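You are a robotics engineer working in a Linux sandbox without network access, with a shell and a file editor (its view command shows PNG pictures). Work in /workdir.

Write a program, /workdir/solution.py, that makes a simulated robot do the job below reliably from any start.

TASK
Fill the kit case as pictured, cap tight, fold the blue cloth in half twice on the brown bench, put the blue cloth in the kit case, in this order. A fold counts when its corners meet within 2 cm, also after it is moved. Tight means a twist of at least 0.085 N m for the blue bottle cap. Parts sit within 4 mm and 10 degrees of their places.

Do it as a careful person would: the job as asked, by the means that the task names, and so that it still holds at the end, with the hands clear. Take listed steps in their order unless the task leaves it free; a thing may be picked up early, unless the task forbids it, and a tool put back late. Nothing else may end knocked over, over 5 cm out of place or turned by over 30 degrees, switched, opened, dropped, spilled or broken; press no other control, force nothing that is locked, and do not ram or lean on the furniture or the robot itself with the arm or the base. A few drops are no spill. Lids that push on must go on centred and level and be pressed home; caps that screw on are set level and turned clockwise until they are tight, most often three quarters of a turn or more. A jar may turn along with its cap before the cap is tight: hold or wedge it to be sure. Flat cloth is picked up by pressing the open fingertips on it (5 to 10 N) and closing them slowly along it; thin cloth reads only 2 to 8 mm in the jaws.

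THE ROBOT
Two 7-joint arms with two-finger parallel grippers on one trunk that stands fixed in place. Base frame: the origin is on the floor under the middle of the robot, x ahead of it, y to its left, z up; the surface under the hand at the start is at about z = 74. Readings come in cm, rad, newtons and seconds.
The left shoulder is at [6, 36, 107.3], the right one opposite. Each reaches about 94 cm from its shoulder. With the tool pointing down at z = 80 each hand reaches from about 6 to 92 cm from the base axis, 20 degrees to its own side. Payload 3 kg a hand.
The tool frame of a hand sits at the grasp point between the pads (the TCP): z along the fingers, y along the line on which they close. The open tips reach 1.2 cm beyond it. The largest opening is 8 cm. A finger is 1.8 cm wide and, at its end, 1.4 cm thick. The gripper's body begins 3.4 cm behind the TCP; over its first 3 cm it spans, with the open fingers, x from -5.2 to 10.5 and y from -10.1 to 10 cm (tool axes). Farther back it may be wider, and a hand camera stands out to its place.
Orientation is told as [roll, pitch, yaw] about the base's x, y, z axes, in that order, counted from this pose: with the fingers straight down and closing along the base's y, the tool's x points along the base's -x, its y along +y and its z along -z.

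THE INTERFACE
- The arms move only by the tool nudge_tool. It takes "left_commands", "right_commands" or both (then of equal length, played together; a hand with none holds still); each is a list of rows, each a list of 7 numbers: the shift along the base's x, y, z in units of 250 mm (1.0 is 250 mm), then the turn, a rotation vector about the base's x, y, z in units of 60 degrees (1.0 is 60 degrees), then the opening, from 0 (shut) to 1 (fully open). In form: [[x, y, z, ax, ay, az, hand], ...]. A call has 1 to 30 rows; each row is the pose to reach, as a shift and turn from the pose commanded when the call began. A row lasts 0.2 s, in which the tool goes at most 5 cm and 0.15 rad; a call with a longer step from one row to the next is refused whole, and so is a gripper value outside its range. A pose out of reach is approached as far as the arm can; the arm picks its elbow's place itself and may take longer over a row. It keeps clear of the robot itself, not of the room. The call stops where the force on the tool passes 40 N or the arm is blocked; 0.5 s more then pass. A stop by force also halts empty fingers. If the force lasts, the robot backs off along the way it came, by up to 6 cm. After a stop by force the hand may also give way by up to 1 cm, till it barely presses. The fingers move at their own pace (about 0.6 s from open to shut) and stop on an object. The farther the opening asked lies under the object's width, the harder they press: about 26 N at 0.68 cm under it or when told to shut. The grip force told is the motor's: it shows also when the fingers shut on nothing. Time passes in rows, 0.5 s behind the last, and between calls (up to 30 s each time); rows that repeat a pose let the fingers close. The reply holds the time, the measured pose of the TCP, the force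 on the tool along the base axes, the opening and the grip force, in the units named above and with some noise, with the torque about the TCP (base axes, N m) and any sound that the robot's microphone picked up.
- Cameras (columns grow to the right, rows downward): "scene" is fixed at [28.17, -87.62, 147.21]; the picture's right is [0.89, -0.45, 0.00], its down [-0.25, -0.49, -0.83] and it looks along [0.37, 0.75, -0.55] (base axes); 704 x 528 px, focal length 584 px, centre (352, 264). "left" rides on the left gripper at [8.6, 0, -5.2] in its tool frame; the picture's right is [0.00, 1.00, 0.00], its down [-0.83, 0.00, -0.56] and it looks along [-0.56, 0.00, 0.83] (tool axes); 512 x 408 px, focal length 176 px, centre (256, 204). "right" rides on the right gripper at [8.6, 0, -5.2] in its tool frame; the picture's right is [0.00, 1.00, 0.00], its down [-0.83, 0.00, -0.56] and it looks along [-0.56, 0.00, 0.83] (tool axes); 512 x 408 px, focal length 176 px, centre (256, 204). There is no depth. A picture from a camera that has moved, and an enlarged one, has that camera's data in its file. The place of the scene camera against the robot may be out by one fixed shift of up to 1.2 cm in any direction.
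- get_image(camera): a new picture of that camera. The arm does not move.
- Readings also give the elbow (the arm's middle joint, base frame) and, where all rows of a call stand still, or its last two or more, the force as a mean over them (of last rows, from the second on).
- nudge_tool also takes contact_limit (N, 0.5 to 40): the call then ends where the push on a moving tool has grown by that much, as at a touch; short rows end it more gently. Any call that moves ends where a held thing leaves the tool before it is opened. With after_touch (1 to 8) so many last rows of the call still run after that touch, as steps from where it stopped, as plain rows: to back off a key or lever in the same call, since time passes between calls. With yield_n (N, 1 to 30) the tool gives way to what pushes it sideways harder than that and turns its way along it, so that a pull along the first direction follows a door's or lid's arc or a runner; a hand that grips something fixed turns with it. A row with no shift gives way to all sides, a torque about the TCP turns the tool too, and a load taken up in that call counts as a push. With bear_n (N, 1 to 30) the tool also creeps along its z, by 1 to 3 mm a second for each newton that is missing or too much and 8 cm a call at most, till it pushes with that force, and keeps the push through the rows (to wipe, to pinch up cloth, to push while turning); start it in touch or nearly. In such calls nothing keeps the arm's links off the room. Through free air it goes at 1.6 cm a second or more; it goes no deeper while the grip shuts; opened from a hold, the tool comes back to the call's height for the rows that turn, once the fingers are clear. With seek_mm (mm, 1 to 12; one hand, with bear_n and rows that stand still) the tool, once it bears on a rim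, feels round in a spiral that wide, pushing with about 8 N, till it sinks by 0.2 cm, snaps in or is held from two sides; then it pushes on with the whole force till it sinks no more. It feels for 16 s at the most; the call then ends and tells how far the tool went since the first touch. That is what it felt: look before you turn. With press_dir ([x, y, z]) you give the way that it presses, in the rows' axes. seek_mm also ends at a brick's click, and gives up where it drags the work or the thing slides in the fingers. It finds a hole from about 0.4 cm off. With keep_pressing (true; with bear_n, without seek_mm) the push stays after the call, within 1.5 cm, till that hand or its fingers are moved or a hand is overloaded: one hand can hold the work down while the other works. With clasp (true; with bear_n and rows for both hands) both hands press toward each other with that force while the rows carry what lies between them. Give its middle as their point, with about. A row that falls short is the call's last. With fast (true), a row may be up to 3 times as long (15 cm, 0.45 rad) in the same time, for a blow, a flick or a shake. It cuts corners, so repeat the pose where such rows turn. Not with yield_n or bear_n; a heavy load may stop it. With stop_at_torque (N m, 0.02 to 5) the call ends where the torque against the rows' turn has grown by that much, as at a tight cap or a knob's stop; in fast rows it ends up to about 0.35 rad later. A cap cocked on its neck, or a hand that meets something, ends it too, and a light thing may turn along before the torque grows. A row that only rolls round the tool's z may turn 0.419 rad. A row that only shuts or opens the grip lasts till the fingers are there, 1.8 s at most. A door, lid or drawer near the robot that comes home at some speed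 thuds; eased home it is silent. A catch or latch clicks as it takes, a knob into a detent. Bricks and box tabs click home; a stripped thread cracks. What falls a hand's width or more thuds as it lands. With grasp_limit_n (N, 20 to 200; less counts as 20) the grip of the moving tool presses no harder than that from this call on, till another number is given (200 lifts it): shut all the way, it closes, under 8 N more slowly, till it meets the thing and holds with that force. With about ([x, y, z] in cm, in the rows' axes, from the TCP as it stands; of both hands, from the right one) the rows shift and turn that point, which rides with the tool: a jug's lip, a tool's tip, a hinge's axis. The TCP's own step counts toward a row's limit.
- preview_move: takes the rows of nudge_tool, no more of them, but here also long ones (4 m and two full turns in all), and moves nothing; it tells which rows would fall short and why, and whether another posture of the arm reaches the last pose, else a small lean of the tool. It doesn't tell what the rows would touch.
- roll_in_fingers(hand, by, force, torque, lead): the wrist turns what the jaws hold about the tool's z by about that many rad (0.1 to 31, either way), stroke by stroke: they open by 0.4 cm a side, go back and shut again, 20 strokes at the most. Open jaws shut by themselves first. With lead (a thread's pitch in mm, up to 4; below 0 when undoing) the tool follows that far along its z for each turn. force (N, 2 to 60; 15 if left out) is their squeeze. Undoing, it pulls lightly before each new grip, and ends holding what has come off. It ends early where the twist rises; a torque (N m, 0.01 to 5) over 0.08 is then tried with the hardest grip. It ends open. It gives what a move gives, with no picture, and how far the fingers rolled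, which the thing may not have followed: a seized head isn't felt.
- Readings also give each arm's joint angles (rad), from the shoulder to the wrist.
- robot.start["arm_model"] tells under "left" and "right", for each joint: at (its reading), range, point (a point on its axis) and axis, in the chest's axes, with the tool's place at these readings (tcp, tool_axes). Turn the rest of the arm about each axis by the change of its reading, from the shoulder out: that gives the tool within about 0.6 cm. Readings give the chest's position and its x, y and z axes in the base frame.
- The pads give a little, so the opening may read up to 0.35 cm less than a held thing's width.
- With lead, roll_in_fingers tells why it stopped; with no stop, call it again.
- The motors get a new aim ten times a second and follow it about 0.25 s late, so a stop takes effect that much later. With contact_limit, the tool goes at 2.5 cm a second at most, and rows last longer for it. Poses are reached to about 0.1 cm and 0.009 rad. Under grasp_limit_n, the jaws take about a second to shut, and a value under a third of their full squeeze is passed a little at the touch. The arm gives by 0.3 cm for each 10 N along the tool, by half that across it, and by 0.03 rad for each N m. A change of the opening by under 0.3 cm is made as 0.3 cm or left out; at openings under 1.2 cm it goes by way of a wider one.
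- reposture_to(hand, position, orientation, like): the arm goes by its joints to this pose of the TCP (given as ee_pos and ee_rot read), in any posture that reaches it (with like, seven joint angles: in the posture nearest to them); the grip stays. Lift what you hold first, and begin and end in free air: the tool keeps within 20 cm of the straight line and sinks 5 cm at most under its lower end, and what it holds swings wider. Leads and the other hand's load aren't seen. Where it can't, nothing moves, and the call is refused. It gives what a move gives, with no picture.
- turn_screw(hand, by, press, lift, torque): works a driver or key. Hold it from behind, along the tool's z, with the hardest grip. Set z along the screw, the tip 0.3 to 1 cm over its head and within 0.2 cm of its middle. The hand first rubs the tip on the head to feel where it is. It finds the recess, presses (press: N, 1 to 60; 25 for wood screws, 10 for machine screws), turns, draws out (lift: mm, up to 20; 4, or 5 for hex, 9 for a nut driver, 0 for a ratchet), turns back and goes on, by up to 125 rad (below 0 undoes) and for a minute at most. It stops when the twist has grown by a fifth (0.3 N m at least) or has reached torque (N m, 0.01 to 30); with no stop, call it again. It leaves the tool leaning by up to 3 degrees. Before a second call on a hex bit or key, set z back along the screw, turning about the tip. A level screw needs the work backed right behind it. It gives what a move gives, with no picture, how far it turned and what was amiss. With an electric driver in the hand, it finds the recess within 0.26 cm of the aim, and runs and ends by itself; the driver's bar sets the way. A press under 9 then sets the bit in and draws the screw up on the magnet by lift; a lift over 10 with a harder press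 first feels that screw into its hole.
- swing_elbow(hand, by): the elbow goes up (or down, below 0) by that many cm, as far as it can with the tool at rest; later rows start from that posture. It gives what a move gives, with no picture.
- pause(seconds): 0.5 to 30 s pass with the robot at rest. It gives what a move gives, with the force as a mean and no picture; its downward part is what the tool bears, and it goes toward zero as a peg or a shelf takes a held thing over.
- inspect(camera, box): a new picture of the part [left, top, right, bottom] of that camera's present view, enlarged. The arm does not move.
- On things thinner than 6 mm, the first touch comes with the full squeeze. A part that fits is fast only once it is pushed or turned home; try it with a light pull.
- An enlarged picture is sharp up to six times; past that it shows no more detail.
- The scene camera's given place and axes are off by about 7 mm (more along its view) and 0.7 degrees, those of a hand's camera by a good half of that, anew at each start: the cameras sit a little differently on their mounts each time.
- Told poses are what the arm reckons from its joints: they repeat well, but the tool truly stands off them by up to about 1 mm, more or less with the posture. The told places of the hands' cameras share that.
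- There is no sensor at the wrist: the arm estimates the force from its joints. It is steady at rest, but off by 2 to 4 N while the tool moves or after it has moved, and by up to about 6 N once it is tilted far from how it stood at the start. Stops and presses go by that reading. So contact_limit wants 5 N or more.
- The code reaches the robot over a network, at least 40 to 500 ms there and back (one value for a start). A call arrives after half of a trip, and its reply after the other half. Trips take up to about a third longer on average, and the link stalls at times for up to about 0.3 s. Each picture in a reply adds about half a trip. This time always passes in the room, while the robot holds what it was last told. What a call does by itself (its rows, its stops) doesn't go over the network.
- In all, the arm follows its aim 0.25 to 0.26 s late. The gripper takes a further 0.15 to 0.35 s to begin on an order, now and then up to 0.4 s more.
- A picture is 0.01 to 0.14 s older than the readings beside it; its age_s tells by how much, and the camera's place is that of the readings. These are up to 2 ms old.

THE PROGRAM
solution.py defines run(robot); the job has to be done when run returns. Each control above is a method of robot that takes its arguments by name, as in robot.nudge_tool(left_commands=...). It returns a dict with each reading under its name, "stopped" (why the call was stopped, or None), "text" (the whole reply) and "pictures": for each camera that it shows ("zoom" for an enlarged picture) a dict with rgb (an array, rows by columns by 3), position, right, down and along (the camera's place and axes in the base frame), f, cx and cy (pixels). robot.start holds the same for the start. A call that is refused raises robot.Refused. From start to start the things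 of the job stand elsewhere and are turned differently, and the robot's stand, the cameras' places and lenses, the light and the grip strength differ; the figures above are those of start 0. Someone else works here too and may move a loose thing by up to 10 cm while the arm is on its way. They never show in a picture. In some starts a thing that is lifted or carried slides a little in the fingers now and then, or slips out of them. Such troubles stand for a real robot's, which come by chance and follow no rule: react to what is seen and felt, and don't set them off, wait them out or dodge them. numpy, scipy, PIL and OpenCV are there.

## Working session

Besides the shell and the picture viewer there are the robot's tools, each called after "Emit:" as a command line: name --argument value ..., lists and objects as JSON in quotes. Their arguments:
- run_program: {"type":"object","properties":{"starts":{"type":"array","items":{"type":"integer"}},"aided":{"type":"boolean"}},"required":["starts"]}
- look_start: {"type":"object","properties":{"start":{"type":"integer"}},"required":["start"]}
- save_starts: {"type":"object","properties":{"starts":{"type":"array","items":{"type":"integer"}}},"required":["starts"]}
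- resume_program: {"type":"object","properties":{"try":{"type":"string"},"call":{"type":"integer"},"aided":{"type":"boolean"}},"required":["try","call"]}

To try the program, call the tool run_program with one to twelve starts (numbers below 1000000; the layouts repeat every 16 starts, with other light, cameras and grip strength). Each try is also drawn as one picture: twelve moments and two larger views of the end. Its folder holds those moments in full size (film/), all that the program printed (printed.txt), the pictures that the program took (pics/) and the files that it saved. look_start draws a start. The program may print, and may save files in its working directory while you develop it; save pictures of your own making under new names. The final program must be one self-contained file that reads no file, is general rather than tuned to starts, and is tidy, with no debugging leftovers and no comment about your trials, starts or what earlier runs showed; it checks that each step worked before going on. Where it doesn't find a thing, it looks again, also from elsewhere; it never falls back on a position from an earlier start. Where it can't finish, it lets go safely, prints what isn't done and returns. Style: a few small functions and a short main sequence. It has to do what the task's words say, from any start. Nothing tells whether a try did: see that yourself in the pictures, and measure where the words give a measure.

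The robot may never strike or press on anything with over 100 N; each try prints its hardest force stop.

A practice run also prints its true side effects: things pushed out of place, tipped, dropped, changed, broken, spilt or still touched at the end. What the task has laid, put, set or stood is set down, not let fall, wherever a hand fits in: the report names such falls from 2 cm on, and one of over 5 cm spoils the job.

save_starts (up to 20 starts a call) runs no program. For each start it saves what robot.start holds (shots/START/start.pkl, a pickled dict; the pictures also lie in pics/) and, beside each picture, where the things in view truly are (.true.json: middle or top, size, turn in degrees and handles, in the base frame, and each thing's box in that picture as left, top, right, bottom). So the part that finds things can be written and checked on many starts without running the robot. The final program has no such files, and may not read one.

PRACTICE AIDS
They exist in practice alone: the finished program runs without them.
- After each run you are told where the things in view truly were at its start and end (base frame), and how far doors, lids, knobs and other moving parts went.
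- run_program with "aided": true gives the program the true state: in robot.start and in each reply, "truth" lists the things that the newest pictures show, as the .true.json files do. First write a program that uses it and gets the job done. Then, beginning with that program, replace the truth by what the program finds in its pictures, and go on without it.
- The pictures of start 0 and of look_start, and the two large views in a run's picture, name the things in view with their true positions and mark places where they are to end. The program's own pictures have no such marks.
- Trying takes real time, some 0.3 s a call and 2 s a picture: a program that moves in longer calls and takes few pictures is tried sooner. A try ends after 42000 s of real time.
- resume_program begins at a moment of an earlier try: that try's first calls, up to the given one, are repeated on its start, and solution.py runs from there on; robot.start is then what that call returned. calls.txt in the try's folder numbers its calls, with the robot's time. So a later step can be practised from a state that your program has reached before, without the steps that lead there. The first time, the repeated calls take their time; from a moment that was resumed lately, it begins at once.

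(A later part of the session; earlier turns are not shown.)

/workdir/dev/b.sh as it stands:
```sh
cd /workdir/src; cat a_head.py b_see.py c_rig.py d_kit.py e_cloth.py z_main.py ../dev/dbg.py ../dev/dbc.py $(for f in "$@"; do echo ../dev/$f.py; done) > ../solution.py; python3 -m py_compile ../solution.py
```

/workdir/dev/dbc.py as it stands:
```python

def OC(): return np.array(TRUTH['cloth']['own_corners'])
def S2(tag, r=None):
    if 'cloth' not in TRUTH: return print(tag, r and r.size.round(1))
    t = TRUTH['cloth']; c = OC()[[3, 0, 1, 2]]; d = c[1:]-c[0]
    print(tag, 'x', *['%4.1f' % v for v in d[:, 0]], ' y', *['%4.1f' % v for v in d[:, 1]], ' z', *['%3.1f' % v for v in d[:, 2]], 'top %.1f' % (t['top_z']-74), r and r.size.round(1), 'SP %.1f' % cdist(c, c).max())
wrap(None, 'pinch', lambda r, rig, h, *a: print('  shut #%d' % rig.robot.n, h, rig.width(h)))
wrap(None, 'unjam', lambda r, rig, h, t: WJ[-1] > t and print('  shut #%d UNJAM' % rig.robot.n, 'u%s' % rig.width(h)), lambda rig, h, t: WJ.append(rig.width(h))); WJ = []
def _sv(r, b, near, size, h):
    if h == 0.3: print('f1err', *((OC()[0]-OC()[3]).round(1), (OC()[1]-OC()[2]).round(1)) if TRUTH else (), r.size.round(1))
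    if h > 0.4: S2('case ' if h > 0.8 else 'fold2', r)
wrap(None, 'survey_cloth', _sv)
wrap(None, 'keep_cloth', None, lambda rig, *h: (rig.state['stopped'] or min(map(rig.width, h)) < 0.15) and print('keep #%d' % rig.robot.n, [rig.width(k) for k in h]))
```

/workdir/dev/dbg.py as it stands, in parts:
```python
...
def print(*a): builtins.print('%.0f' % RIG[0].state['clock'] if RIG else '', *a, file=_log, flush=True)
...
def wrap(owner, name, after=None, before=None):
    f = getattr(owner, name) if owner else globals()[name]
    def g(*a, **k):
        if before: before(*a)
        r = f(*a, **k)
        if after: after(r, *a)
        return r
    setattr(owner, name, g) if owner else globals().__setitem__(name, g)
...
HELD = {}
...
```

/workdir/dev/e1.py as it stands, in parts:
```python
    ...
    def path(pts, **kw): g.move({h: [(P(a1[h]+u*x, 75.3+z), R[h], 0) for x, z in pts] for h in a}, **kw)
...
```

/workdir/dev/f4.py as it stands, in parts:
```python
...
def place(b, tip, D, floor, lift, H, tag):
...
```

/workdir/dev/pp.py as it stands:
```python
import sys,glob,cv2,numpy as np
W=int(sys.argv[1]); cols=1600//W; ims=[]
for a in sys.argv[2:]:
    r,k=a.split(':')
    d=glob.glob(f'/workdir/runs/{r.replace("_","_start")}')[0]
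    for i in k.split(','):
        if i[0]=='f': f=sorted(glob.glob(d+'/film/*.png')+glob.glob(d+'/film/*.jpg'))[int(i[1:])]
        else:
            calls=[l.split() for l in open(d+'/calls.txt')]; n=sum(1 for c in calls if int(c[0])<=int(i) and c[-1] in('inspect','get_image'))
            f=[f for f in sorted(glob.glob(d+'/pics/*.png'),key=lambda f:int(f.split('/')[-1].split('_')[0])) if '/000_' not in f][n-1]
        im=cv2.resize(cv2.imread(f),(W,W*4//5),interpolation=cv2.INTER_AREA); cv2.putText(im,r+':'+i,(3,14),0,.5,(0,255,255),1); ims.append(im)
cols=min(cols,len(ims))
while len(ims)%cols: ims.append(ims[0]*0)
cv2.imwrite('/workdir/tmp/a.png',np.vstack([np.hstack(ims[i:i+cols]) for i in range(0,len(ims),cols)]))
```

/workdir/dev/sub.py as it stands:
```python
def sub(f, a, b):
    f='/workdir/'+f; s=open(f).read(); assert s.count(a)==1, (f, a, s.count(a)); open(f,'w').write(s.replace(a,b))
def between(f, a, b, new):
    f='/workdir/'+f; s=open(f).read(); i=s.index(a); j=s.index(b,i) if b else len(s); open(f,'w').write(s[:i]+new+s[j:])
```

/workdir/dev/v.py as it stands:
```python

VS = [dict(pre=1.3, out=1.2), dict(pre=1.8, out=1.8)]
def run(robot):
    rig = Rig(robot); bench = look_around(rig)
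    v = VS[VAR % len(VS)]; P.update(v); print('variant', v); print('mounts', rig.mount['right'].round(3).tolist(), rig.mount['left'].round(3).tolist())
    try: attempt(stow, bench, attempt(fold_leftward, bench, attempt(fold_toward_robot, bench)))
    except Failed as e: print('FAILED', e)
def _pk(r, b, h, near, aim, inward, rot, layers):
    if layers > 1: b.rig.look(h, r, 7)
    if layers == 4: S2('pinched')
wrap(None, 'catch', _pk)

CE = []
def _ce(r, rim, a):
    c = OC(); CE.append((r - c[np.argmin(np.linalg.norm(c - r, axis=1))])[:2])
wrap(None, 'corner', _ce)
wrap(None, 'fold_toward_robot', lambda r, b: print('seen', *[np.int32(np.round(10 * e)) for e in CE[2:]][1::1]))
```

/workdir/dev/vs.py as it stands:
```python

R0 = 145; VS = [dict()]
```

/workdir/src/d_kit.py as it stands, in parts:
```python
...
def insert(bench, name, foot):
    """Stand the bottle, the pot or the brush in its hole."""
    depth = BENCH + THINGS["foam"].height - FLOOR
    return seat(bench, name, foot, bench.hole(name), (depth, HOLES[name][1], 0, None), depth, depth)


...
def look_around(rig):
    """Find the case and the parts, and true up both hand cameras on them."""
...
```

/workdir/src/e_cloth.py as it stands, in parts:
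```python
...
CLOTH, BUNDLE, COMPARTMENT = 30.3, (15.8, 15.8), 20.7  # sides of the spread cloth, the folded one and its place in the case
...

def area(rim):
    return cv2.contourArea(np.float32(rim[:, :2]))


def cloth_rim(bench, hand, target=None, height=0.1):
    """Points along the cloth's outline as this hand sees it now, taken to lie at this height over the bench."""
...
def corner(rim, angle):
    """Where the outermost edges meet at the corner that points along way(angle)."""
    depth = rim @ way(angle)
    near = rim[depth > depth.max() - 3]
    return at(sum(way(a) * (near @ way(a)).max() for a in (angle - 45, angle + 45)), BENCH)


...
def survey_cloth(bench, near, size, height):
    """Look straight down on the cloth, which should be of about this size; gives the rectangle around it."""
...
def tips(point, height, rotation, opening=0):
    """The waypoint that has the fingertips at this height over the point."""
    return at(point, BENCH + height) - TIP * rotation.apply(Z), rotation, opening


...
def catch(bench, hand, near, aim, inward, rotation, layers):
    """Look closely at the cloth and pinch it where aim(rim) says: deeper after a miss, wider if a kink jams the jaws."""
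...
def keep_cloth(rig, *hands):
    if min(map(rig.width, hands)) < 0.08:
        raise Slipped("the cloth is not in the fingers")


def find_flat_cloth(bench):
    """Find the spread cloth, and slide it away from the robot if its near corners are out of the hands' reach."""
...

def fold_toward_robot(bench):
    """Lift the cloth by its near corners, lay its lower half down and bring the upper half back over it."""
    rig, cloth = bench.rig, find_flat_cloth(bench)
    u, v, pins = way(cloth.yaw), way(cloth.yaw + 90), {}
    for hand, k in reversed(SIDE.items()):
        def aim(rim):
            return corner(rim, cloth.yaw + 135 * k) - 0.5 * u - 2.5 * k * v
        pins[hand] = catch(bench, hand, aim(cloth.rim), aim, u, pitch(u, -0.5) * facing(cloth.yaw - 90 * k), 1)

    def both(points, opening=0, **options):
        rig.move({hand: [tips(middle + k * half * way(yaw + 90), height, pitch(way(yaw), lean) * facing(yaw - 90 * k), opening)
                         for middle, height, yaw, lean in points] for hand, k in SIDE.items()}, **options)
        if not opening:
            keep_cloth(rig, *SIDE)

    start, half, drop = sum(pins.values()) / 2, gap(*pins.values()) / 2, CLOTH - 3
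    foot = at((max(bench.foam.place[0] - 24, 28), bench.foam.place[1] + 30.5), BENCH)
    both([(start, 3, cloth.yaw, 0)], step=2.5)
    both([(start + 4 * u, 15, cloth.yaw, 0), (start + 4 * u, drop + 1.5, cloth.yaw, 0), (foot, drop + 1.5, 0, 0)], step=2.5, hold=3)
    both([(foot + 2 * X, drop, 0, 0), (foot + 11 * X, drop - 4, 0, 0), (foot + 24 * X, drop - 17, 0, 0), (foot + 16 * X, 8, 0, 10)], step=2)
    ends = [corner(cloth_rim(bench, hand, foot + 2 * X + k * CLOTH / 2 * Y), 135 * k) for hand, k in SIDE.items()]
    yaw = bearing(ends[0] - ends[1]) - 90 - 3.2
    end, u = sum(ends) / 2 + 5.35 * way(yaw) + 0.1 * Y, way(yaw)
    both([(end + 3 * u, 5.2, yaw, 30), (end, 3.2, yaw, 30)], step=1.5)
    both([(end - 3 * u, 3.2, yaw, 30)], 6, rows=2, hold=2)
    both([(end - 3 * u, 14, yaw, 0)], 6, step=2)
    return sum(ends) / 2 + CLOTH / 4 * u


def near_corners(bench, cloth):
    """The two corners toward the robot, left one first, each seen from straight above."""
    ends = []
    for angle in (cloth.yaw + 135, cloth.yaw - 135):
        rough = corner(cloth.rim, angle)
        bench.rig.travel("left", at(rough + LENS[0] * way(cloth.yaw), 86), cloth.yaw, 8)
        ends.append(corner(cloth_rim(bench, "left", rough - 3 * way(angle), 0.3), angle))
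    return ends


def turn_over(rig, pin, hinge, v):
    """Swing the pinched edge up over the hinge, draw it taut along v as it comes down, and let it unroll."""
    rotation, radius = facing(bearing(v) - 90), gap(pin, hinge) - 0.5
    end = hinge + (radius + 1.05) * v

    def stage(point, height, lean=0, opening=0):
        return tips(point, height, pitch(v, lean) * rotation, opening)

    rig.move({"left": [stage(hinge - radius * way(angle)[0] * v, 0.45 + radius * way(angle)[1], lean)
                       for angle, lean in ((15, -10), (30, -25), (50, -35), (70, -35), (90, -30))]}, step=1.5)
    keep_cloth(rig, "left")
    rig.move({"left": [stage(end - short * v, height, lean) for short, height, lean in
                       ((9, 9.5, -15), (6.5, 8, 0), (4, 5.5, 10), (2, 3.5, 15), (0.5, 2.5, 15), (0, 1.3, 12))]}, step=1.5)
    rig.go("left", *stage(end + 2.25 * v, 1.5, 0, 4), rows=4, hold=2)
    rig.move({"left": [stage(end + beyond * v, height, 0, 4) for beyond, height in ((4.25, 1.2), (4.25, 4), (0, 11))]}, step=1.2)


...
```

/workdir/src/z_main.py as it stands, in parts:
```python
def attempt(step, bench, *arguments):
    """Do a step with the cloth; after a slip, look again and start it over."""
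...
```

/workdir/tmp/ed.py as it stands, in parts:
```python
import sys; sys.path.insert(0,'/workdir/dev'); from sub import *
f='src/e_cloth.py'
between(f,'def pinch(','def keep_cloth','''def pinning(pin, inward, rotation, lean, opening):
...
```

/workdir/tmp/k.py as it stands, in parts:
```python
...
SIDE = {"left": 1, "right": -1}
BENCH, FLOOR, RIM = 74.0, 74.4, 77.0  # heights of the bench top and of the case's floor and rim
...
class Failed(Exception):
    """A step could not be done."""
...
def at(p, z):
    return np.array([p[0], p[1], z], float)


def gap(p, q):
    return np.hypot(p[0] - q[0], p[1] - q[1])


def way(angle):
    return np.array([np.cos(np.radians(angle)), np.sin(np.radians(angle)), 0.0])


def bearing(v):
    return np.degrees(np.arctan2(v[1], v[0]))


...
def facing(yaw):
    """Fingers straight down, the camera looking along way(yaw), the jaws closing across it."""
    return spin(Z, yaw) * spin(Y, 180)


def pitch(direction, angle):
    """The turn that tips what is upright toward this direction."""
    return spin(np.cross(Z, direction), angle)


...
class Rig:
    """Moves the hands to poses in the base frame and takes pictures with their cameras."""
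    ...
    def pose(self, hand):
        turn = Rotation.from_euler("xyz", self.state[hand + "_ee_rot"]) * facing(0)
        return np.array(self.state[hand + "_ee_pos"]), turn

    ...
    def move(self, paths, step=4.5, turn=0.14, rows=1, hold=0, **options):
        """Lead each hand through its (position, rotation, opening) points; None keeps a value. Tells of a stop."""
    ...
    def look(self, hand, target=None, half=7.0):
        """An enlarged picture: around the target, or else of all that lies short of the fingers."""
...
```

```bash
cd /workdir && cp src/e_cloth.py dev/e_cloth_v7.py && python3 - <<'E'
import sys; sys.path.insert(0,'dev')
from sub import *
f='src/e_cloth.py'
between(f,"    yaw = bearing(ends[0] - ends[1]) - 90 - 3.2","    return sum(ends) / 2 + CLOTH / 4 * u","""    HOOK(rig, ends, foot, half)
    yaw = bearing(ends[0] - ends[1]) - 90 + P['skew']
    end, u = sum(ends) / 2 + P['ahead'] * way(yaw) + P['side'] * Y, way(yaw)
    both([(end + short * u, height, yaw, lean) for short, height, lean in P['path']], step=1.5)
    both([(end + short * u, height, yaw, lean) for short, height, lean in P['open']], P['w'], rows=P['rows'], hold=2)
    both([(end + short * u, height, yaw, lean) for short, height, lean in P['off']], P['w'], step=1.5)
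""")
sub(f,"""

def area(rim)""","""
P = dict(skew=-3.2, ahead=5.35, side=0.1, path=((3, 5.2, 30), (0, 3.2, 30)), open=((-3, 3.2, 30),), w=6, rows=2, off=((-3, 14, 0),), more=0.85)
def HOOK(*a): pass


def area(rim)""")
sub(f,"radius + 1.05","radius + P['more']")
open('dev/u.py','w').write('''
def HOOK(rig, ends, foot, half):
    c = OC(); HELD['c'] = c; mm = lambda a: ' '.join('%d' % round(10 * x) for x in a)
    HELD['s'] = 'half %.1f laid %s | %s seen %s | %s held %s | %s' % (half, mm((c[3] - foot)[:3] - (0, 15, 0)), mm((c[2] - foot)[:3] + (0, 15, 0)), mm((ends[0] - c[3])[:2]), mm((ends[1] - c[2])[:2]), mm(c[0] - rig.pose('left')[0]), mm(c[1] - rig.pose('right')[0]))
def _f1(r, b, near, size, h):
    if h == 0.3:
        c = OC(); mm = lambda a: ' '.join('%d' % round(10 * x) for x in a)
        print('F1 L', mm(c[0] - c[3]), 'R', mm(c[1] - c[2]), 'size %.1f' % r.size[0], 'drag', mm((c - HELD['c'])[[3, 2], 0]), HELD['s'])
wrap(None, 'survey_cloth', _f1)
''')
open('dev/u1.py','w').write('''
VS = [dict(ahead=4.6, path=((4, 4.5, 15), (1.5, 2.8, 20), (0, 1.5, 20)), open=((-2.75, 1.7, 10),), w=5, rows=4, off=((-5.5, 1.0, 0), (-5.5, 5, 0), (-3, 14, 0))),
      dict(ahead=4.4, path=((4, 4.5, 20), (1.5, 2.8, 25), (0, 0.95, 25)), open=((-2.3, 2.0, 25),), w=5, rows=4, off=((-2.3, 2.3, 25), (-5.8, 2.3, 25), (-5.8, 6, 15), (-3, 14, 0)))]
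def run(robot):
    rig = Rig(robot); bench = look_around(rig)
    v = VS[VAR % len(VS)]; P.update(v); print('variant', VAR % len(VS))
    try: survey_cloth(bench, attempt(fold_toward_robot, bench), (CLOTH / 2, CLOTH), 0.3)
    except Failed as e: print('FAILED', e)
''')
open('dev/u.sh','w').write('''cd /workdir; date; for d in runs/$1_*; do echo "v$(grep variant $d/log.txt | awk '{print $3}') ${d##*start} $(grep -E 'F1|FAIL|STOP|Trying' $d/log.txt | cut -d' ' -f3- | cut -c1-${2:-170})"; done | sort''')
E
sh dev/b.sh u u1
```

```text
(no output)
```

Emit:
run_program --starts '[0,4,10,12,13,3,16,20,26,28,29,19]' --aided true

```text
start 0: the program ran to its end; ended at 148 s after 71 calls; force stops 0; side effects: none; picture: runs/152_start0/film.png
truly, at the start (base frame, cm): silver dip bottle middle [71.6, 45.4, 77.6], turned 162.0 degrees; red polish pot middle [42.6, 40.7, 76.1], turned 57.0 degrees; round brush middle [70.7, 36.8, 79.2], turned 89.0 degrees; blue bottle cap middle [42.3, 31.1, 74.8], turned 29.0 degrees; white pot lid middle [52.6, 33.1, 74.5], turned 79.0 degrees; blue cloth middle [51.8, 6.5, 74.0], its own corners [[35.5, 21.6, 74.1], [36.8, -8.7, 74.1], [67.1, -8.0, 74.1], [65.9, 22.2, 74.1]], 100% lying open; brown bench top [64.0, 8.0, 74.0], turned -90.0 degrees; kit case top [46.0, -22.0, 74.4], turned -90.0 degrees; brush block middle [70.7, 36.8, 75.2], turned -91.0 degrees; kit case middle [49.0, -22.0, 75.5], turned -90.0 degrees
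truly, at the end (base frame, cm): silver dip bottle middle [71.6, 45.4, 77.6], turned 162.0 degrees; red polish pot middle [42.6, 40.7, 76.1], turned 57.0 degrees; round brush middle [70.7, 36.8, 79.2], turned 89.0 degrees; blue bottle cap middle [42.3, 31.1, 74.8], turned 29.0 degrees; white pot lid middle [52.6, 33.1, 74.5], turned 79.0 degrees; blue cloth middle [45.0, 8.7, 74.2], its own corners [[38.7, 23.3, 75.6], [38.1, -5.6, 74.2], [37.3, -6.1, 74.1], [37.9, 24.1, 74.1]], 55% lying open; brown bench top [64.0, 8.0, 74.0], turned -90.0 degrees; kit case top [46.0, -22.0, 74.4], turned -90.0 degrees; brush block middle [70.7, 36.8, 75.2], turned -91.0 degrees; kit case middle [49.0, -22.0, 75.5], turned -90.0 degrees

start 4: the program ran to its end; ended at 133 s after 65 calls; force stops 0; side effects: none; picture: runs/152_start4/film.png
truly, at the start (base frame, cm): silver dip bottle middle [42.5, 38.1, 77.6], turned -62.0 degrees; red polish pot middle [51.6, 26.2, 76.1], turned -141.0 degrees; round brush middle [58.8, 34.0, 79.2], turned 97.0 degrees; blue bottle cap middle [57.8, 27.0, 74.8], turned -94.0 degrees; white pot lid middle [41.2, 30.8, 74.5], turned 141.0 degrees; blue cloth middle [49.1, 2.2, 74.0], its own corners [[33.4, 17.9, 74.1], [33.5, -12.3, 74.1], [63.8, -12.9, 74.1], [63.8, 17.4, 74.1]], 100% lying open; brown bench top [64.0, 3.0, 74.0], turned -90.0 degrees; kit case top [46.0, -27.0, 74.4], turned -90.0 degrees; brush block middle [58.8, 34.0, 75.2], turned -83.0 degrees; kit case middle [49.0, -27.0, 75.5], turned -90.0 degrees; care kit leaflet middle [85.4, 14.3, 87.3], turned -95.0 degrees
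truly, at the end (base frame, cm): silver dip bottle middle [42.5, 38.1, 77.6], turned -62.0 degrees; red polish pot middle [51.6, 26.2, 76.1], turned -141.0 degrees; round brush middle [58.8, 34.0, 79.2], turned 97.0 degrees; blue bottle cap middle [57.8, 27.0, 74.8], turned -94.0 degrees; white pot lid middle [41.2, 30.8, 74.5], turned 141.0 degrees; blue cloth middle [44.8, 3.0, 74.2], its own corners [[38.6, 18.1, 74.3], [38.5, -11.7, 74.4], [37.0, -11.9, 74.1], [37.5, 18.4, 74.1]], 54% lying open; brown bench top [64.0, 3.0, 74.0], turned -90.0 degrees; kit case top [46.0, -27.0, 74.4], turned -90.0 degrees; brush block middle [58.8, 34.0, 75.2], turned -83.0 degrees; kit case middle [49.0, -27.0, 75.5], turned -90.0 degrees

start 10: the program ran to its end; ended at 157 s after 67 calls; force stops 0; side effects: none; picture: runs/152_start10/film.png
truly, at the start (base frame, cm): silver dip bottle middle [39.0, 36.8, 77.6], turned -144.0 degrees; red polish pot middle [48.9, 32.5, 76.1], turned -74.0 degrees; round brush middle [51.5, 39.3, 79.2], turned 96.0 degrees; blue bottle cap middle [42.9, 53.5, 74.8], turned 52.0 degrees; white pot lid middle [35.7, 28.7, 74.5], turned -115.0 degrees; blue cloth middle [53.0, 6.7, 74.0], its own corners [[36.9, 22.0, 74.1], [37.7, -8.2, 74.1], [68.1, -8.0, 74.1], [67.3, 22.2, 74.1]], 100% lying open; brown bench top [64.0, 8.0, 74.0], turned -90.0 degrees; kit case top [46.0, -22.0, 74.4], turned -90.0 degrees; brush block middle [51.5, 39.3, 75.2], turned -84.0 degrees; kit case middle [49.0, -22.0, 75.5], turned -90.0 degrees
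truly, at the end (base frame, cm): silver dip bottle middle [39.0, 36.8, 77.6], turned -144.0 degrees; red polish pot middle [48.9, 32.5, 76.1], turned -74.0 degrees; round brush middle [51.5, 39.3, 79.2], turned 96.0 degrees; blue bottle cap middle [42.9, 53.5, 74.8], turned 52.0 degrees; white pot lid middle [35.7, 28.7, 74.5], turned -115.0 degrees; blue cloth middle [45.1, 8.3, 74.2], its own corners [[39.4, 23.3, 74.2], [38.7, -6.1, 74.2], [37.3, -6.6, 74.1], [37.8, 23.6, 74.1]], 55% lying open; brown bench top [64.0, 8.0, 74.0], turned -90.0 degrees; kit case top [46.0, -22.0, 74.4], turned -90.0 degrees; brush block middle [51.5, 39.3, 75.2], turned -84.0 degrees; kit case middle [49.0, -22.0, 75.5], turned -90.0 degrees; care kit leaflet middle [82.1, 19.6, 87.3], turned -103.0 degrees

start 12: the program ran to its end; ended at 149 s after 64 calls; force stops 0; side effects: none; picture: runs/152_start12/film.png
truly, at the start (base frame, cm): silver dip bottle middle [64.6, 27.9, 77.6], turned -18.0 degrees; red polish pot middle [48.7, 21.5, 76.1], turned 161.0 degrees; round brush middle [70.7, 20.5, 79.2], turned 67.0 degrees; blue bottle cap middle [58.5, 32.6, 74.8], turned -101.0 degrees; white pot lid middle [44.9, 28.4, 74.5], turned -148.0 degrees; blue cloth middle [49.7, -7.0, 74.0], its own corners [[31.3, 5.4, 74.1], [37.2, -24.3, 74.1], [67.1, -18.9, 74.1], [61.2, 10.8, 74.1]], 100% lying open; brown bench top [64.0, -7.0, 74.0], turned -90.0 degrees; kit case top [46.0, -37.0, 74.4], turned -90.0 degrees; brush block middle [70.7, 20.5, 75.2], turned -113.0 degrees; care kit leaflet middle [84.4, -12.3, 87.3], turned -87.0 degrees; kit case middle [49.0, -37.0, 75.5], turned -90.0 degrees
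truly, at the end (base frame, cm): silver dip bottle middle [64.6, 27.9, 77.6], turned -18.0 degrees; red polish pot middle [48.7, 21.5, 76.1], turned 161.0 degrees; round brush middle [70.7, 20.5, 79.2], turned 67.0 degrees; blue bottle cap middle [58.5, 32.6, 74.8], turned -101.0 degrees; white pot lid middle [44.9, 28.4, 74.5], turned -148.0 degrees; blue cloth middle [45.1, -6.7, 74.2], its own corners [[39.3, 8.3, 74.4], [38.4, -21.1, 74.2], [37.2, -21.6, 74.1], [38.1, 8.7, 74.1]], 54% lying open; brown bench top [64.0, -7.0, 74.0], turned -90.0 degrees; kit case top [46.0, -37.0, 74.4], turned -90.0 degrees; kit case middle [49.0, -37.0, 75.5], turned -90.0 degrees; care kit leaflet middle [84.4, -12.3, 87.3], turned -87.0 degrees

start 13: the program ran to its end; ended at 138 s after 69 calls; force stops 0; side effects: none; picture: runs/152_start13/film.png
truly, at the start (base frame, cm): silver dip bottle middle [49.0, 33.3, 77.6], turned 43.0 degrees; red polish pot middle [53.9, 23.8, 76.1], turned -135.0 degrees; round brush middle [63.9, 19.2, 79.2], turned 95.0 degrees; blue bottle cap middle [47.2, 21.2, 74.8], turned 39.0 degrees; white pot lid middle [64.6, 34.8, 74.5], turned 169.0 degrees; blue cloth middle [57.0, -3.2, 74.0], its own corners [[39.2, 10.1, 74.1], [43.6, -19.8, 74.1], [73.7, -16.0, 74.1], [69.4, 13.9, 74.1]], 100% lying open; brown bench top [69.0, -2.0, 74.0], turned -90.0 degrees; kit case top [51.0, -32.0, 74.4], turned -90.0 degrees; kit case middle [54.0, -32.0, 75.5], turned -90.0 degrees; brush block middle [63.9, 19.2, 75.2], turned -85.0 degrees
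truly, at the end (base frame, cm): silver dip bottle middle [49.0, 33.3, 77.6], turned 43.0 degrees; red polish pot middle [53.9, 23.8, 76.1], turned -135.0 degrees; round brush middle [63.9, 19.2, 79.2], turned 95.0 degrees; blue bottle cap middle [47.2, 21.2, 74.8], turned 39.0 degrees; white pot lid middle [64.6, 34.8, 74.5], turned 169.0 degrees; blue cloth middle [49.9, -1.9, 74.2], its own corners [[43.9, 13.2, 74.3], [43.5, -16.4, 74.3], [42.3, -16.9, 74.1], [42.5, 13.4, 74.1]], 54% lying open; brown bench top [69.0, -2.0, 74.0], turned -90.0 degrees; kit case top [51.0, -32.0, 74.4], turned -90.0 degrees; brush block middle [63.9, 19.2, 75.2], turned -85.0 degrees; kit case middle [54.0, -32.0, 75.5], turned -90.0 degrees; care kit leaflet middle [88.5, 1.6, 87.3], turned -79.0 degrees

start 3: the program ran to its end; ended at 143 s after 71 calls; force stops 0; side effects: none; picture: runs/152_start3/film.png
truly, at the start (base frame, cm): silver dip bottle middle [39.7, 26.0, 77.6], turned 147.0 degrees; red polish pot middle [69.7, 16.2, 76.2], turned 85.0 degrees; round brush middle [51.9, 34.2, 79.2], turned 119.0 degrees; blue bottle cap middle [64.9, 40.7, 74.8], turned 70.0 degrees; white pot lid middle [40.7, 39.1, 74.5], turned 68.0 degrees; blue cloth middle [57.2, 5.3, 74.0], its own corners [[40.7, 20.2, 74.1], [42.4, -10.1, 74.1], [72.7, -9.0, 74.1], [71.1, 21.2, 74.1]], 100% lying open; brown bench top [64.0, 3.0, 74.0], turned -90.0 degrees; kit case top [46.0, -27.0, 74.4], turned -90.0 degrees; brush block middle [51.9, 34.2, 75.2], turned -61.0 degrees; kit case middle [49.0, -27.0, 75.5], turned -90.0 degrees
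truly, at the end (base frame, cm): silver dip bottle middle [39.7, 26.0, 77.6], turned 147.0 degrees; red polish pot middle [62.6, 14.8, 76.1], turned 84.0 degrees; round brush middle [51.9, 34.2, 79.2], turned 119.0 degrees; blue bottle cap middle [64.9, 40.7, 74.8], turned 70.0 degrees; white pot lid middle [40.7, 39.1, 74.5], turned 68.0 degrees; blue cloth middle [45.2, 3.1, 74.2], its own corners [[39.0, 17.9, 74.4], [38.8, -11.3, 74.2], [37.5, -11.8, 74.1], [37.9, 18.4, 74.1]], 54% lying open; brown bench top [64.0, 3.0, 74.0], turned -90.0 degrees; kit case top [46.0, -27.0, 74.4], turned -90.0 degrees; brush block middle [51.9, 34.2, 75.2], turned -61.0 degrees; kit case middle [49.0, -27.0, 75.5], turned -90.0 degrees

start 16: the program ran to its end; ended at 127 s after 63 calls; force stops 0; side effects: none; picture: runs/152_start16/film.png
truly, at the start (base frame, cm): silver dip bottle middle [71.6, 45.4, 77.6], turned 162.0 degrees; red polish pot middle [42.6, 40.7, 76.1], turned 57.0 degrees; round brush middle [70.7, 36.8, 79.2], turned 89.0 degrees; blue bottle cap middle [42.3, 31.1, 74.8], turned 29.0 degrees; white pot lid middle [52.6, 33.1, 74.5], turned 79.0 degrees; blue cloth middle [51.8, 6.5, 74.0], its own corners [[35.5, 21.6, 74.1], [36.8, -8.7, 74.1], [67.1, -8.0, 74.1], [65.9, 22.2, 74.1]], 100% lying open; brown bench top [64.0, 8.0, 74.0], turned -90.0 degrees; kit case top [46.0, -22.0, 74.4], turned -90.0 degrees; care kit leaflet middle [84.4, -3.9, 87.3], turned -85.0 degrees; kit case middle [49.0, -22.0, 75.5], turned -90.0 degrees; brush block middle [70.7, 36.8, 75.2], turned -91.0 degrees
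truly, at the end (base frame, cm): silver dip bottle middle [71.6, 45.4, 77.6], turned 162.0 degrees; red polish pot middle [42.6, 40.7, 76.1], turned 57.0 degrees; round brush middle [70.7, 36.8, 79.2], turned 89.0 degrees; blue bottle cap middle [42.3, 31.1, 74.8], turned 29.0 degrees; white pot lid middle [52.6, 33.1, 74.5], turned 79.0 degrees; blue cloth middle [45.0, 7.9, 74.2], its own corners [[38.9, 22.7, 74.2], [38.0, -6.5, 74.3], [37.2, -6.8, 74.1], [38.2, 23.4, 74.1]], 54% lying open; brown bench top [64.0, 8.0, 74.0], turned -90.0 degrees; kit case top [46.0, -22.0, 74.4], turned -90.0 degrees; brush block middle [70.7, 36.8, 75.2], turned -91.0 degrees; kit case middle [49.0, -22.0, 75.5], turned -90.0 degrees

start 20: the program ran to its end; ended at 122 s after 63 calls; force stops 0; side effects: none; picture: runs/152_start20/film.png
truly, at the start (base frame, cm): silver dip bottle middle [42.5, 38.1, 77.6], turned -62.0 degrees; red polish pot middle [51.6, 26.2, 76.1], turned -141.0 degrees; round brush middle [58.8, 34.0, 79.2], turned 97.0 degrees; blue bottle cap middle [57.8, 26.9, 74.8], turned -94.0 degrees; white pot lid middle [41.2, 30.7, 74.5], turned 141.0 degrees; blue cloth middle [49.1, 2.2, 74.0], its own corners [[33.4, 17.9, 74.1], [33.5, -12.4, 74.1], [63.8, -12.9, 74.1], [63.8, 17.4, 74.1]], 100% lying open; brown bench top [64.0, 3.0, 74.0], turned -90.0 degrees; kit case top [46.0, -27.0, 74.4], turned -90.0 degrees; brush block middle [58.8, 34.0, 75.2], turned -83.0 degrees; kit case middle [49.0, -27.0, 75.5], turned -90.0 degrees
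truly, at the end (base frame, cm): silver dip bottle middle [42.5, 38.1, 77.6], turned -62.0 degrees; red polish pot middle [51.6, 26.2, 76.1], turned -141.0 degrees; round brush middle [58.8, 34.0, 79.2], turned 97.0 degrees; blue bottle cap middle [57.8, 26.9, 74.8], turned -94.0 degrees; white pot lid middle [41.2, 30.7, 74.5], turned 141.0 degrees; blue cloth middle [45.1, 3.8, 74.2], its own corners [[39.3, 19.5, 74.4], [37.7, -10.4, 74.2], [37.6, -11.1, 74.1], [38.1, 19.1, 74.1]], 54% lying open; brown bench top [64.0, 3.0, 74.0], turned -90.0 degrees; kit case top [46.0, -27.0, 74.4], turned -90.0 degrees; brush block middle [58.8, 34.0, 75.2], turned -83.0 degrees; kit case middle [49.0, -27.0, 75.5], turned -90.0 degrees

start 26: the program ran to its end; ended at 171 s after 70 calls; force stops 0; side effects: none; picture: runs/152_start26/film.png
truly, at the start (base frame, cm): silver dip bottle middle [39.0, 36.7, 77.6], turned -144.0 degrees; red polish pot middle [48.9, 32.5, 76.1], turned -74.0 degrees; round brush middle [51.5, 39.3, 79.2], turned 96.0 degrees; blue bottle cap middle [42.9, 53.5, 74.8], turned 52.0 degrees; white pot lid middle [35.7, 28.6, 74.5], turned -115.0 degrees; blue cloth middle [53.0, 6.7, 74.0], its own corners [[36.9, 22.0, 74.1], [37.7, -8.2, 74.1], [68.1, -8.0, 74.1], [67.3, 22.2, 74.1]], 100% lying open; brown bench top [64.0, 8.0, 74.0], turned -90.0 degrees; kit case top [46.0, -22.0, 74.4], turned -90.0 degrees; care kit leaflet middle [82.1, 19.5, 87.3], turned -103.0 degrees; kit case middle [49.0, -22.0, 75.5], turned -90.0 degrees; brush block middle [51.5, 39.3, 75.2], turned -84.0 degrees
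truly, at the end (base frame, cm): silver dip bottle middle [39.0, 36.7, 77.6], turned -144.0 degrees; red polish pot middle [48.9, 32.5, 76.1], turned -74.0 degrees; round brush middle [51.5, 39.3, 79.2], turned 96.0 degrees; blue bottle cap middle [42.9, 53.5, 74.8], turned 52.0 degrees; white pot lid middle [35.7, 28.6, 74.5], turned -115.0 degrees; blue cloth middle [45.4, 8.1, 74.2], its own corners [[40.5, 23.3, 74.2], [38.1, -6.0, 74.2], [37.3, -6.5, 74.1], [38.9, 23.7, 74.1]], 53% lying open; brown bench top [64.0, 8.0, 74.0], turned -90.0 degrees; kit case top [46.0, -22.0, 74.4], turned -90.0 degrees; brush block middle [51.5, 39.3, 75.2], turned -84.0 degrees; kit case middle [49.0, -22.0, 75.5], turned -90.0 degrees; care kit leaflet middle [82.1, 19.5, 87.3], turned -103.0 degrees

start 28: the program ran to its end; ended at 138 s after 68 calls; force stops 1, the hardest at 49 N; side effects: none; picture: runs/152_start28/film.png
truly, at the start (base frame, cm): silver dip bottle middle [64.6, 27.8, 77.6], turned -18.0 degrees; red polish pot middle [48.7, 21.5, 76.1], turned 161.0 degrees; round brush middle [70.7, 20.5, 79.2], turned 67.0 degrees; blue bottle cap middle [58.5, 32.6, 74.8], turned -101.0 degrees; white pot lid middle [44.9, 28.4, 74.5], turned -148.0 degrees; blue cloth middle [49.7, -7.0, 74.0], its own corners [[31.3, 5.4, 74.1], [37.2, -24.3, 74.1], [67.1, -18.9, 74.1], [61.2, 10.8, 74.1]], 100% lying open; brown bench top [64.0, -7.0, 74.0], turned -90.0 degrees; kit case top [46.0, -37.0, 74.4], turned -90.0 degrees; care kit leaflet middle [84.4, -12.4, 87.3], turned -87.0 degrees; kit case middle [49.0, -37.0, 75.5], turned -90.0 degrees; brush block middle [70.7, 20.5, 75.2], turned -113.0 degrees
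truly, at the end (base frame, cm): silver dip bottle middle [64.6, 27.8, 77.6], turned -18.0 degrees; red polish pot middle [48.7, 21.5, 76.1], turned 161.0 degrees; round brush middle [70.7, 20.5, 79.2], turned 67.0 degrees; blue bottle cap middle [58.5, 32.6, 74.8], turned -101.0 degrees; white pot lid middle [44.9, 28.4, 74.5], turned -148.0 degrees; blue cloth middle [45.3, -7.0, 74.2], its own corners [[40.1, 8.3, 74.2], [38.1, -21.0, 74.2], [37.4, -21.7, 74.1], [38.6, 8.6, 74.1]], 53% lying open; brown bench top [64.0, -7.0, 74.0], turned -90.0 degrees; kit case top [46.0, -37.0, 74.4], turned -90.0 degrees; kit case middle [49.0, -37.0, 75.5], turned -90.0 degrees

start 29: the program ran to its end; ended at 143 s after 73 calls; force stops 0; side effects: none; picture: runs/152_start29/film.png
truly, at the start (base frame, cm): silver dip bottle middle [49.0, 33.4, 77.6], turned 43.0 degrees; red polish pot middle [53.9, 23.8, 76.1], turned -135.0 degrees; round brush middle [63.9, 19.2, 79.2], turned 95.0 degrees; blue bottle cap middle [47.2, 21.2, 74.8], turned 39.0 degrees; white pot lid middle [64.5, 34.8, 74.5], turned 169.0 degrees; blue cloth middle [57.0, -3.2, 74.0], its own corners [[39.2, 10.2, 74.1], [43.6, -19.8, 74.1], [73.7, -16.0, 74.1], [69.4, 13.9, 74.1]], 100% lying open; brown bench top [69.0, -2.0, 74.0], turned -90.0 degrees; kit case top [51.0, -32.0, 74.4], turned -90.0 degrees; kit case middle [54.0, -32.0, 75.5], turned -90.0 degrees; brush block middle [63.9, 19.2, 75.2], turned -85.0 degrees; care kit leaflet middle [88.5, 1.6, 87.3], turned -79.0 degrees
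truly, at the end (base frame, cm): silver dip bottle middle [49.0, 33.4, 77.6], turned 43.0 degrees; red polish pot middle [53.9, 23.8, 76.1], turned -135.0 degrees; round brush middle [63.9, 19.2, 79.2], turned 95.0 degrees; blue bottle cap middle [47.2, 21.2, 74.8], turned 39.0 degrees; white pot lid middle [64.5, 34.8, 74.5], turned 169.0 degrees; blue cloth middle [51.7, -0.3, 74.3], its own corners [[45.6, 13.5, 77.0], [44.1, -14.5, 74.1], [43.2, -14.2, 74.1], [49.1, 14.0, 74.1]], 52% lying open; brown bench top [69.0, -2.0, 74.0], turned -90.0 degrees; kit case top [51.0, -32.0, 74.4], turned -90.0 degrees; brush block middle [63.9, 19.2, 75.2], turned -85.0 degrees; care kit leaflet middle [88.5, 1.6, 87.3], turned -79.0 degrees; kit case middle [54.0, -32.0, 75.5], turned -90.0 degrees

start 19: the program ran to its end; ended at 196 s after 93 calls; force stops 0; side effects: none; picture: runs/152_start19/film.png
truly, at the start (base frame, cm): silver dip bottle middle [39.7, 26.0, 77.6], turned 147.0 degrees; red polish pot middle [69.7, 16.3, 76.2], turned 85.0 degrees; round brush middle [51.9, 34.3, 79.2], turned 119.0 degrees; blue bottle cap middle [64.9, 40.7, 74.8], turned 70.0 degrees; white pot lid middle [40.7, 39.2, 74.5], turned 68.0 degrees; blue cloth middle [57.2, 5.3, 74.0], its own corners [[40.7, 20.2, 74.1], [42.4, -10.0, 74.1], [72.7, -9.0, 74.1], [71.1, 21.2, 74.1]], 100% lying open; brown bench top [64.0, 3.0, 74.0], turned -90.0 degrees; kit case top [46.0, -27.0, 74.4], turned -90.0 degrees; kit case middle [49.0, -27.0, 75.5], turned -90.0 degrees; brush block middle [51.9, 34.3, 75.2], turned -61.0 degrees; care kit leaflet middle [83.7, -9.0, 87.3], turned -94.0 degrees
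truly, at the end (base frame, cm): silver dip bottle middle [39.7, 26.0, 77.6], turned 147.0 degrees; red polish pot middle [63.7, 16.1, 76.1], turned 85.0 degrees; round brush middle [51.9, 34.3, 79.2], turned 119.0 degrees; blue bottle cap middle [64.9, 40.7, 74.8], turned 70.0 degrees; white pot lid middle [40.7, 39.2, 74.5], turned 68.0 degrees; blue cloth middle [49.8, 3.2, 74.6], its own corners [[48.0, 15.6, 74.5], [49.4, -12.4, 74.2], [37.3, -9.2, 74.1], [47.7, 17.6, 74.1]], 56% lying open; brown bench top [64.0, 3.0, 74.0], turned -90.0 degrees; kit case top [46.0, -27.0, 74.4], turned -90.0 degrees; brush block middle [51.9, 34.3, 75.2], turned -61.0 degrees; care kit leaflet middle [83.7, -9.0, 87.3], turned -94.0 degrees; kit case middle [49.0, -27.0, 75.5], turned -90.0 degrees
```

```bash
cd /workdir && sh dev/u.sh 152; python3 dev/pp.py 400 152_29:f8,f9,f10,73 152_19:f8,f9,f10,f11; cat runs/152_start19/log.txt | cut -c1-150
```

```text
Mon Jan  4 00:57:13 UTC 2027
L 15 -3 1 R 7 7 1 size 16.1 drag 10 1 half 12.4 laid 23 0 1 | 20 -2 1 seen -2 0 | -1 0 held -6 25 -11 | -2 -22 -12
the cloth does not lie as it should
v0 0 L 8 -8 15 R 8 5 1 size 15.9 drag 1 0 half 12.2 laid 23 6 1 | 18 4 1 seen -2 0 | 0 0 held 1 2 5 | -4 -23 -11
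v0 10 L 16 -3 1 R 14 5 1 size 16.3 drag 1 0 half 12.3 laid 23 1 1 | 19 -1 1 seen -2 0 | 0 0 held -4 26 -13 | -2 -23 -12
v0 12 L 12 -4 3 R 12 5 1 size 16.1 drag 0 -1 half 12.3 laid 27 1 1 | 19 -1 1 seen -3 0 | 0 0 held -7 25 -11 | -7 -24 -11
v0 13 L 14 -2 2 R 12 5 2 size 16.0 drag 0 0 half 12.4 laid 22 -1 1 | 20 -4 1 seen -2 0 | 0 0 held -4 24 -12 | -4 -24 -11
v0 3 L 11 -5 3 R 13 5 1 size 16.2 drag 1 0 half 12.4 laid 25 -1 1 | 22 -3 1 seen -2 0 | -1 0 held -8 24 -12 | -2 -23 -12
v0 4 L 11 -3 2 R 15 2 3 size 16.2 drag 0 -1 half 12.3 laid 21 0 1 | 17 -3 1 seen -3 -1 | 0 0 held -2 24 -12 | -7 -24 -11
v1 16 L 7 -7 1 R 8 3 2 size 15.9 drag 8 2 half 12.3 laid 21 -1 1 | 17 -4 1 seen -2 -1 | -2 0 held -6 25 -12 | -6 -23 -9
v1 19 again: the cloth is not in sight.
v1 20 L 12 4 3 R 1 7 1 size 15.8 drag 2 2 half 12.3 laid 25 5 1 | 20 3 1 seen -3 0 | 0 1 held -2 21 -9 | -7 -23 -12
v1 26 L 16 -4 1 R 8 5 1 size 16.0 drag 7 -1 half 12.3 laid 28 1 1 | 20 -1 1 seen -3 0 | 0 1 held -9 24 -12 | -4 -23 -12
v1 28 #62 stopped in row 3 (right hand): the force on the tool passed its limit at 49 N (the readings are from after the stop); the commande
v1 29 L -35 -5 29 R 9 -3 0 size 15.7 drag -12 -2 half 12.3 laid 100 0 1 | 31 23 1 seen -53 9 | -1 -3 held 2 13 11 | -2 -23 -13
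79 variant 1
110   shut #52 right 0.18
127   shut #59 left 0.16
144   shut #67 left 0.22
156 Trying again: the cloth is not in sight.
196 FAILED the cloth does not lie as it should
```

View /workdir/tmp/a.png

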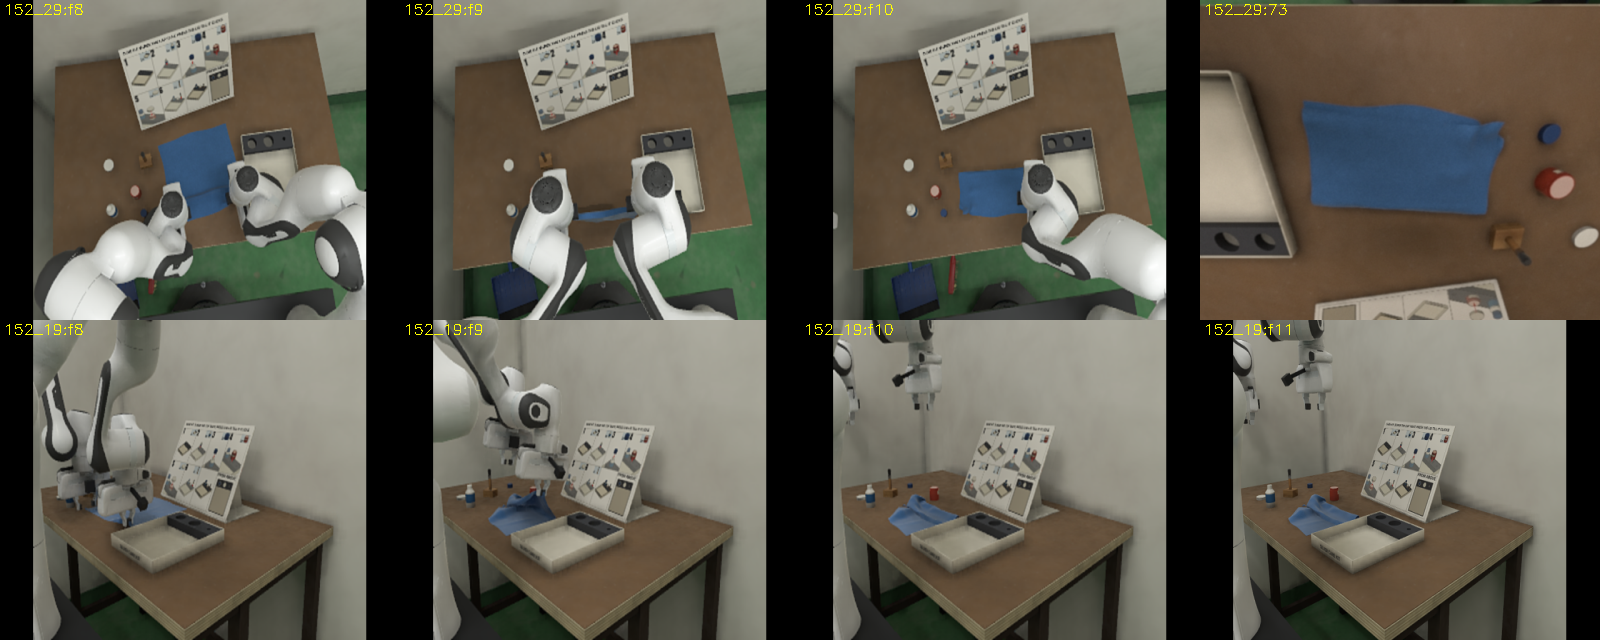

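```bash
cd /workdir && python3 - <<'E'
import sys; sys.path.insert(0,'dev')
from sub import *
f='src/e_cloth.py'
between(f,"def fold_toward_robot(bench):","def near_corners(",'''def lead(rig, half, points, opening=0, **options):
    """Lead both hands, this far to either side, through (middle, height, yaw, lean) points."""
    rig.move({hand: [tips(middle + k * half * way(yaw + 90), height, pitch(way(yaw), lean) * facing(yaw - 90 * k), opening)
                     for middle, height, yaw, lean in points] for hand, k in SIDE.items()}, **options)
    if not opening:
        keep_cloth(rig, *SIDE)


def lay_lower_half(bench, half, start, yaw):
    """Let the held cloth hang free and lay its lower half away from the robot, till that half's corners lie flat; gives them."""
    rig, drop = bench.rig, CLOTH - 3
    foot = at((max(bench.foam.place[0] - 22, 30), bench.foam.place[1] + 30.5), BENCH)
    aims = [foot + k * CLOTH / 2 * Y for k in SIDE.values()]
    for tolerance in (1.2, 1.4, 1.8, 3):
        lead(rig, half, [(start, 15, yaw, 0), (start, drop + 3, yaw, 0), (foot - 3 * X, drop + 3, 0, 0)], step=2.5, hold=6)
        lead(rig, half, [(foot + ahead * X, height, 0, lean) for ahead, height, lean in
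                         ((0, drop, 0), (9, drop - 4, 0), (22, drop - 17, 0), (14, 8, 10))], step=2)
        with suppress(Slipped):
            ends = [corner(cloth_rim(bench, hand, aim), 135 * SIDE[hand]) for hand, aim in zip(SIDE, aims)]
            HOOK(rig, ends, foot, half)
            if max(map(gap, ends, aims)) < tolerance:
                return ends
        start, yaw = foot + 10 * X, 0
    raise Failed("the cloth does not lie flat")


def fold_toward_robot(bench):
    """Lift the cloth by its near corners, lay its lower half down and draw the upper half back over it."""
    rig, cloth = bench.rig, find_flat_cloth(bench)
    u, v, pins = way(cloth.yaw), way(cloth.yaw + 90), []
    for hand, k in reversed(SIDE.items()):
        def aim(rim):
            return corner(rim, cloth.yaw + 135 * k) - 0.5 * u - 2.5 * k * v
        pins.append(catch(bench, hand, aim(cloth.rim), aim, u, pitch(u, -0.5) * facing(cloth.yaw - 90 * k), 1))
    half = gap(*pins) / 2
    lead(rig, half, [(sum(pins) / 2, 3, cloth.yaw, 0)], step=2.5)
    ends = lay_lower_half(bench, half, sum(pins) / 2 + 4 * u, cloth.yaw)
    yaw = bearing(ends[0] - ends[1]) - 90 + P['skew']

    def stages(*points):
        return [(sum(ends) / 2 + P['side'] * Y + (P['ahead'] + ahead) * way(yaw), height, yaw, lean) for ahead, height, lean in points]

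    lead(rig, half, stages((4, 4.5, 15), (1.5, 2.8, 20), (0, 1.5, 20)), step=1.5)
    lead(rig, half, stages((-2.75, 1.7, 10)), 5, rows=4, hold=2)
    lead(rig, half, stages((-5.5, 1, 0), (-5.5, 5, 0), (-3, 14, 0)), 5, step=1.5)
    return sum(ends) / 2 + CLOTH / 4 * way(yaw)


''')
between(f,"P = dict(","def HOOK","P = dict(skew=-3.2, ahead=3.5, side=0, more=0.85)\n")
sub('dev/u.py',"HELD['s'] = 'half %.1f laid","print('LAY', mm(ends[0][:2] - foot[:2] - (0, 15.15)), mm(ends[1][:2] - foot[:2] + (0, 15.15))); HELD['s'] = 'half %.1f laid")
open('dev/v.py','w').write('''
VS = [dict()]
def run(robot):
    rig = Rig(robot); bench = look_around(rig)
    v = VS[VAR % len(VS)]; P.update(v); print('variant', VAR % len(VS))
    try: attempt(stow, bench, attempt(fold_leftward, bench, attempt(fold_toward_robot, bench)))
    except Failed as e: print('FAILED', e)
def _pk(r, b, h, near, aim, inward, rot, layers):
    if layers > 1: b.rig.look(h, r, 7)
    if layers == 4: S2('pinched')
wrap(None, 'catch', _pk)
''')
E
sh dev/b.sh u v
```

```text
(no output)
```

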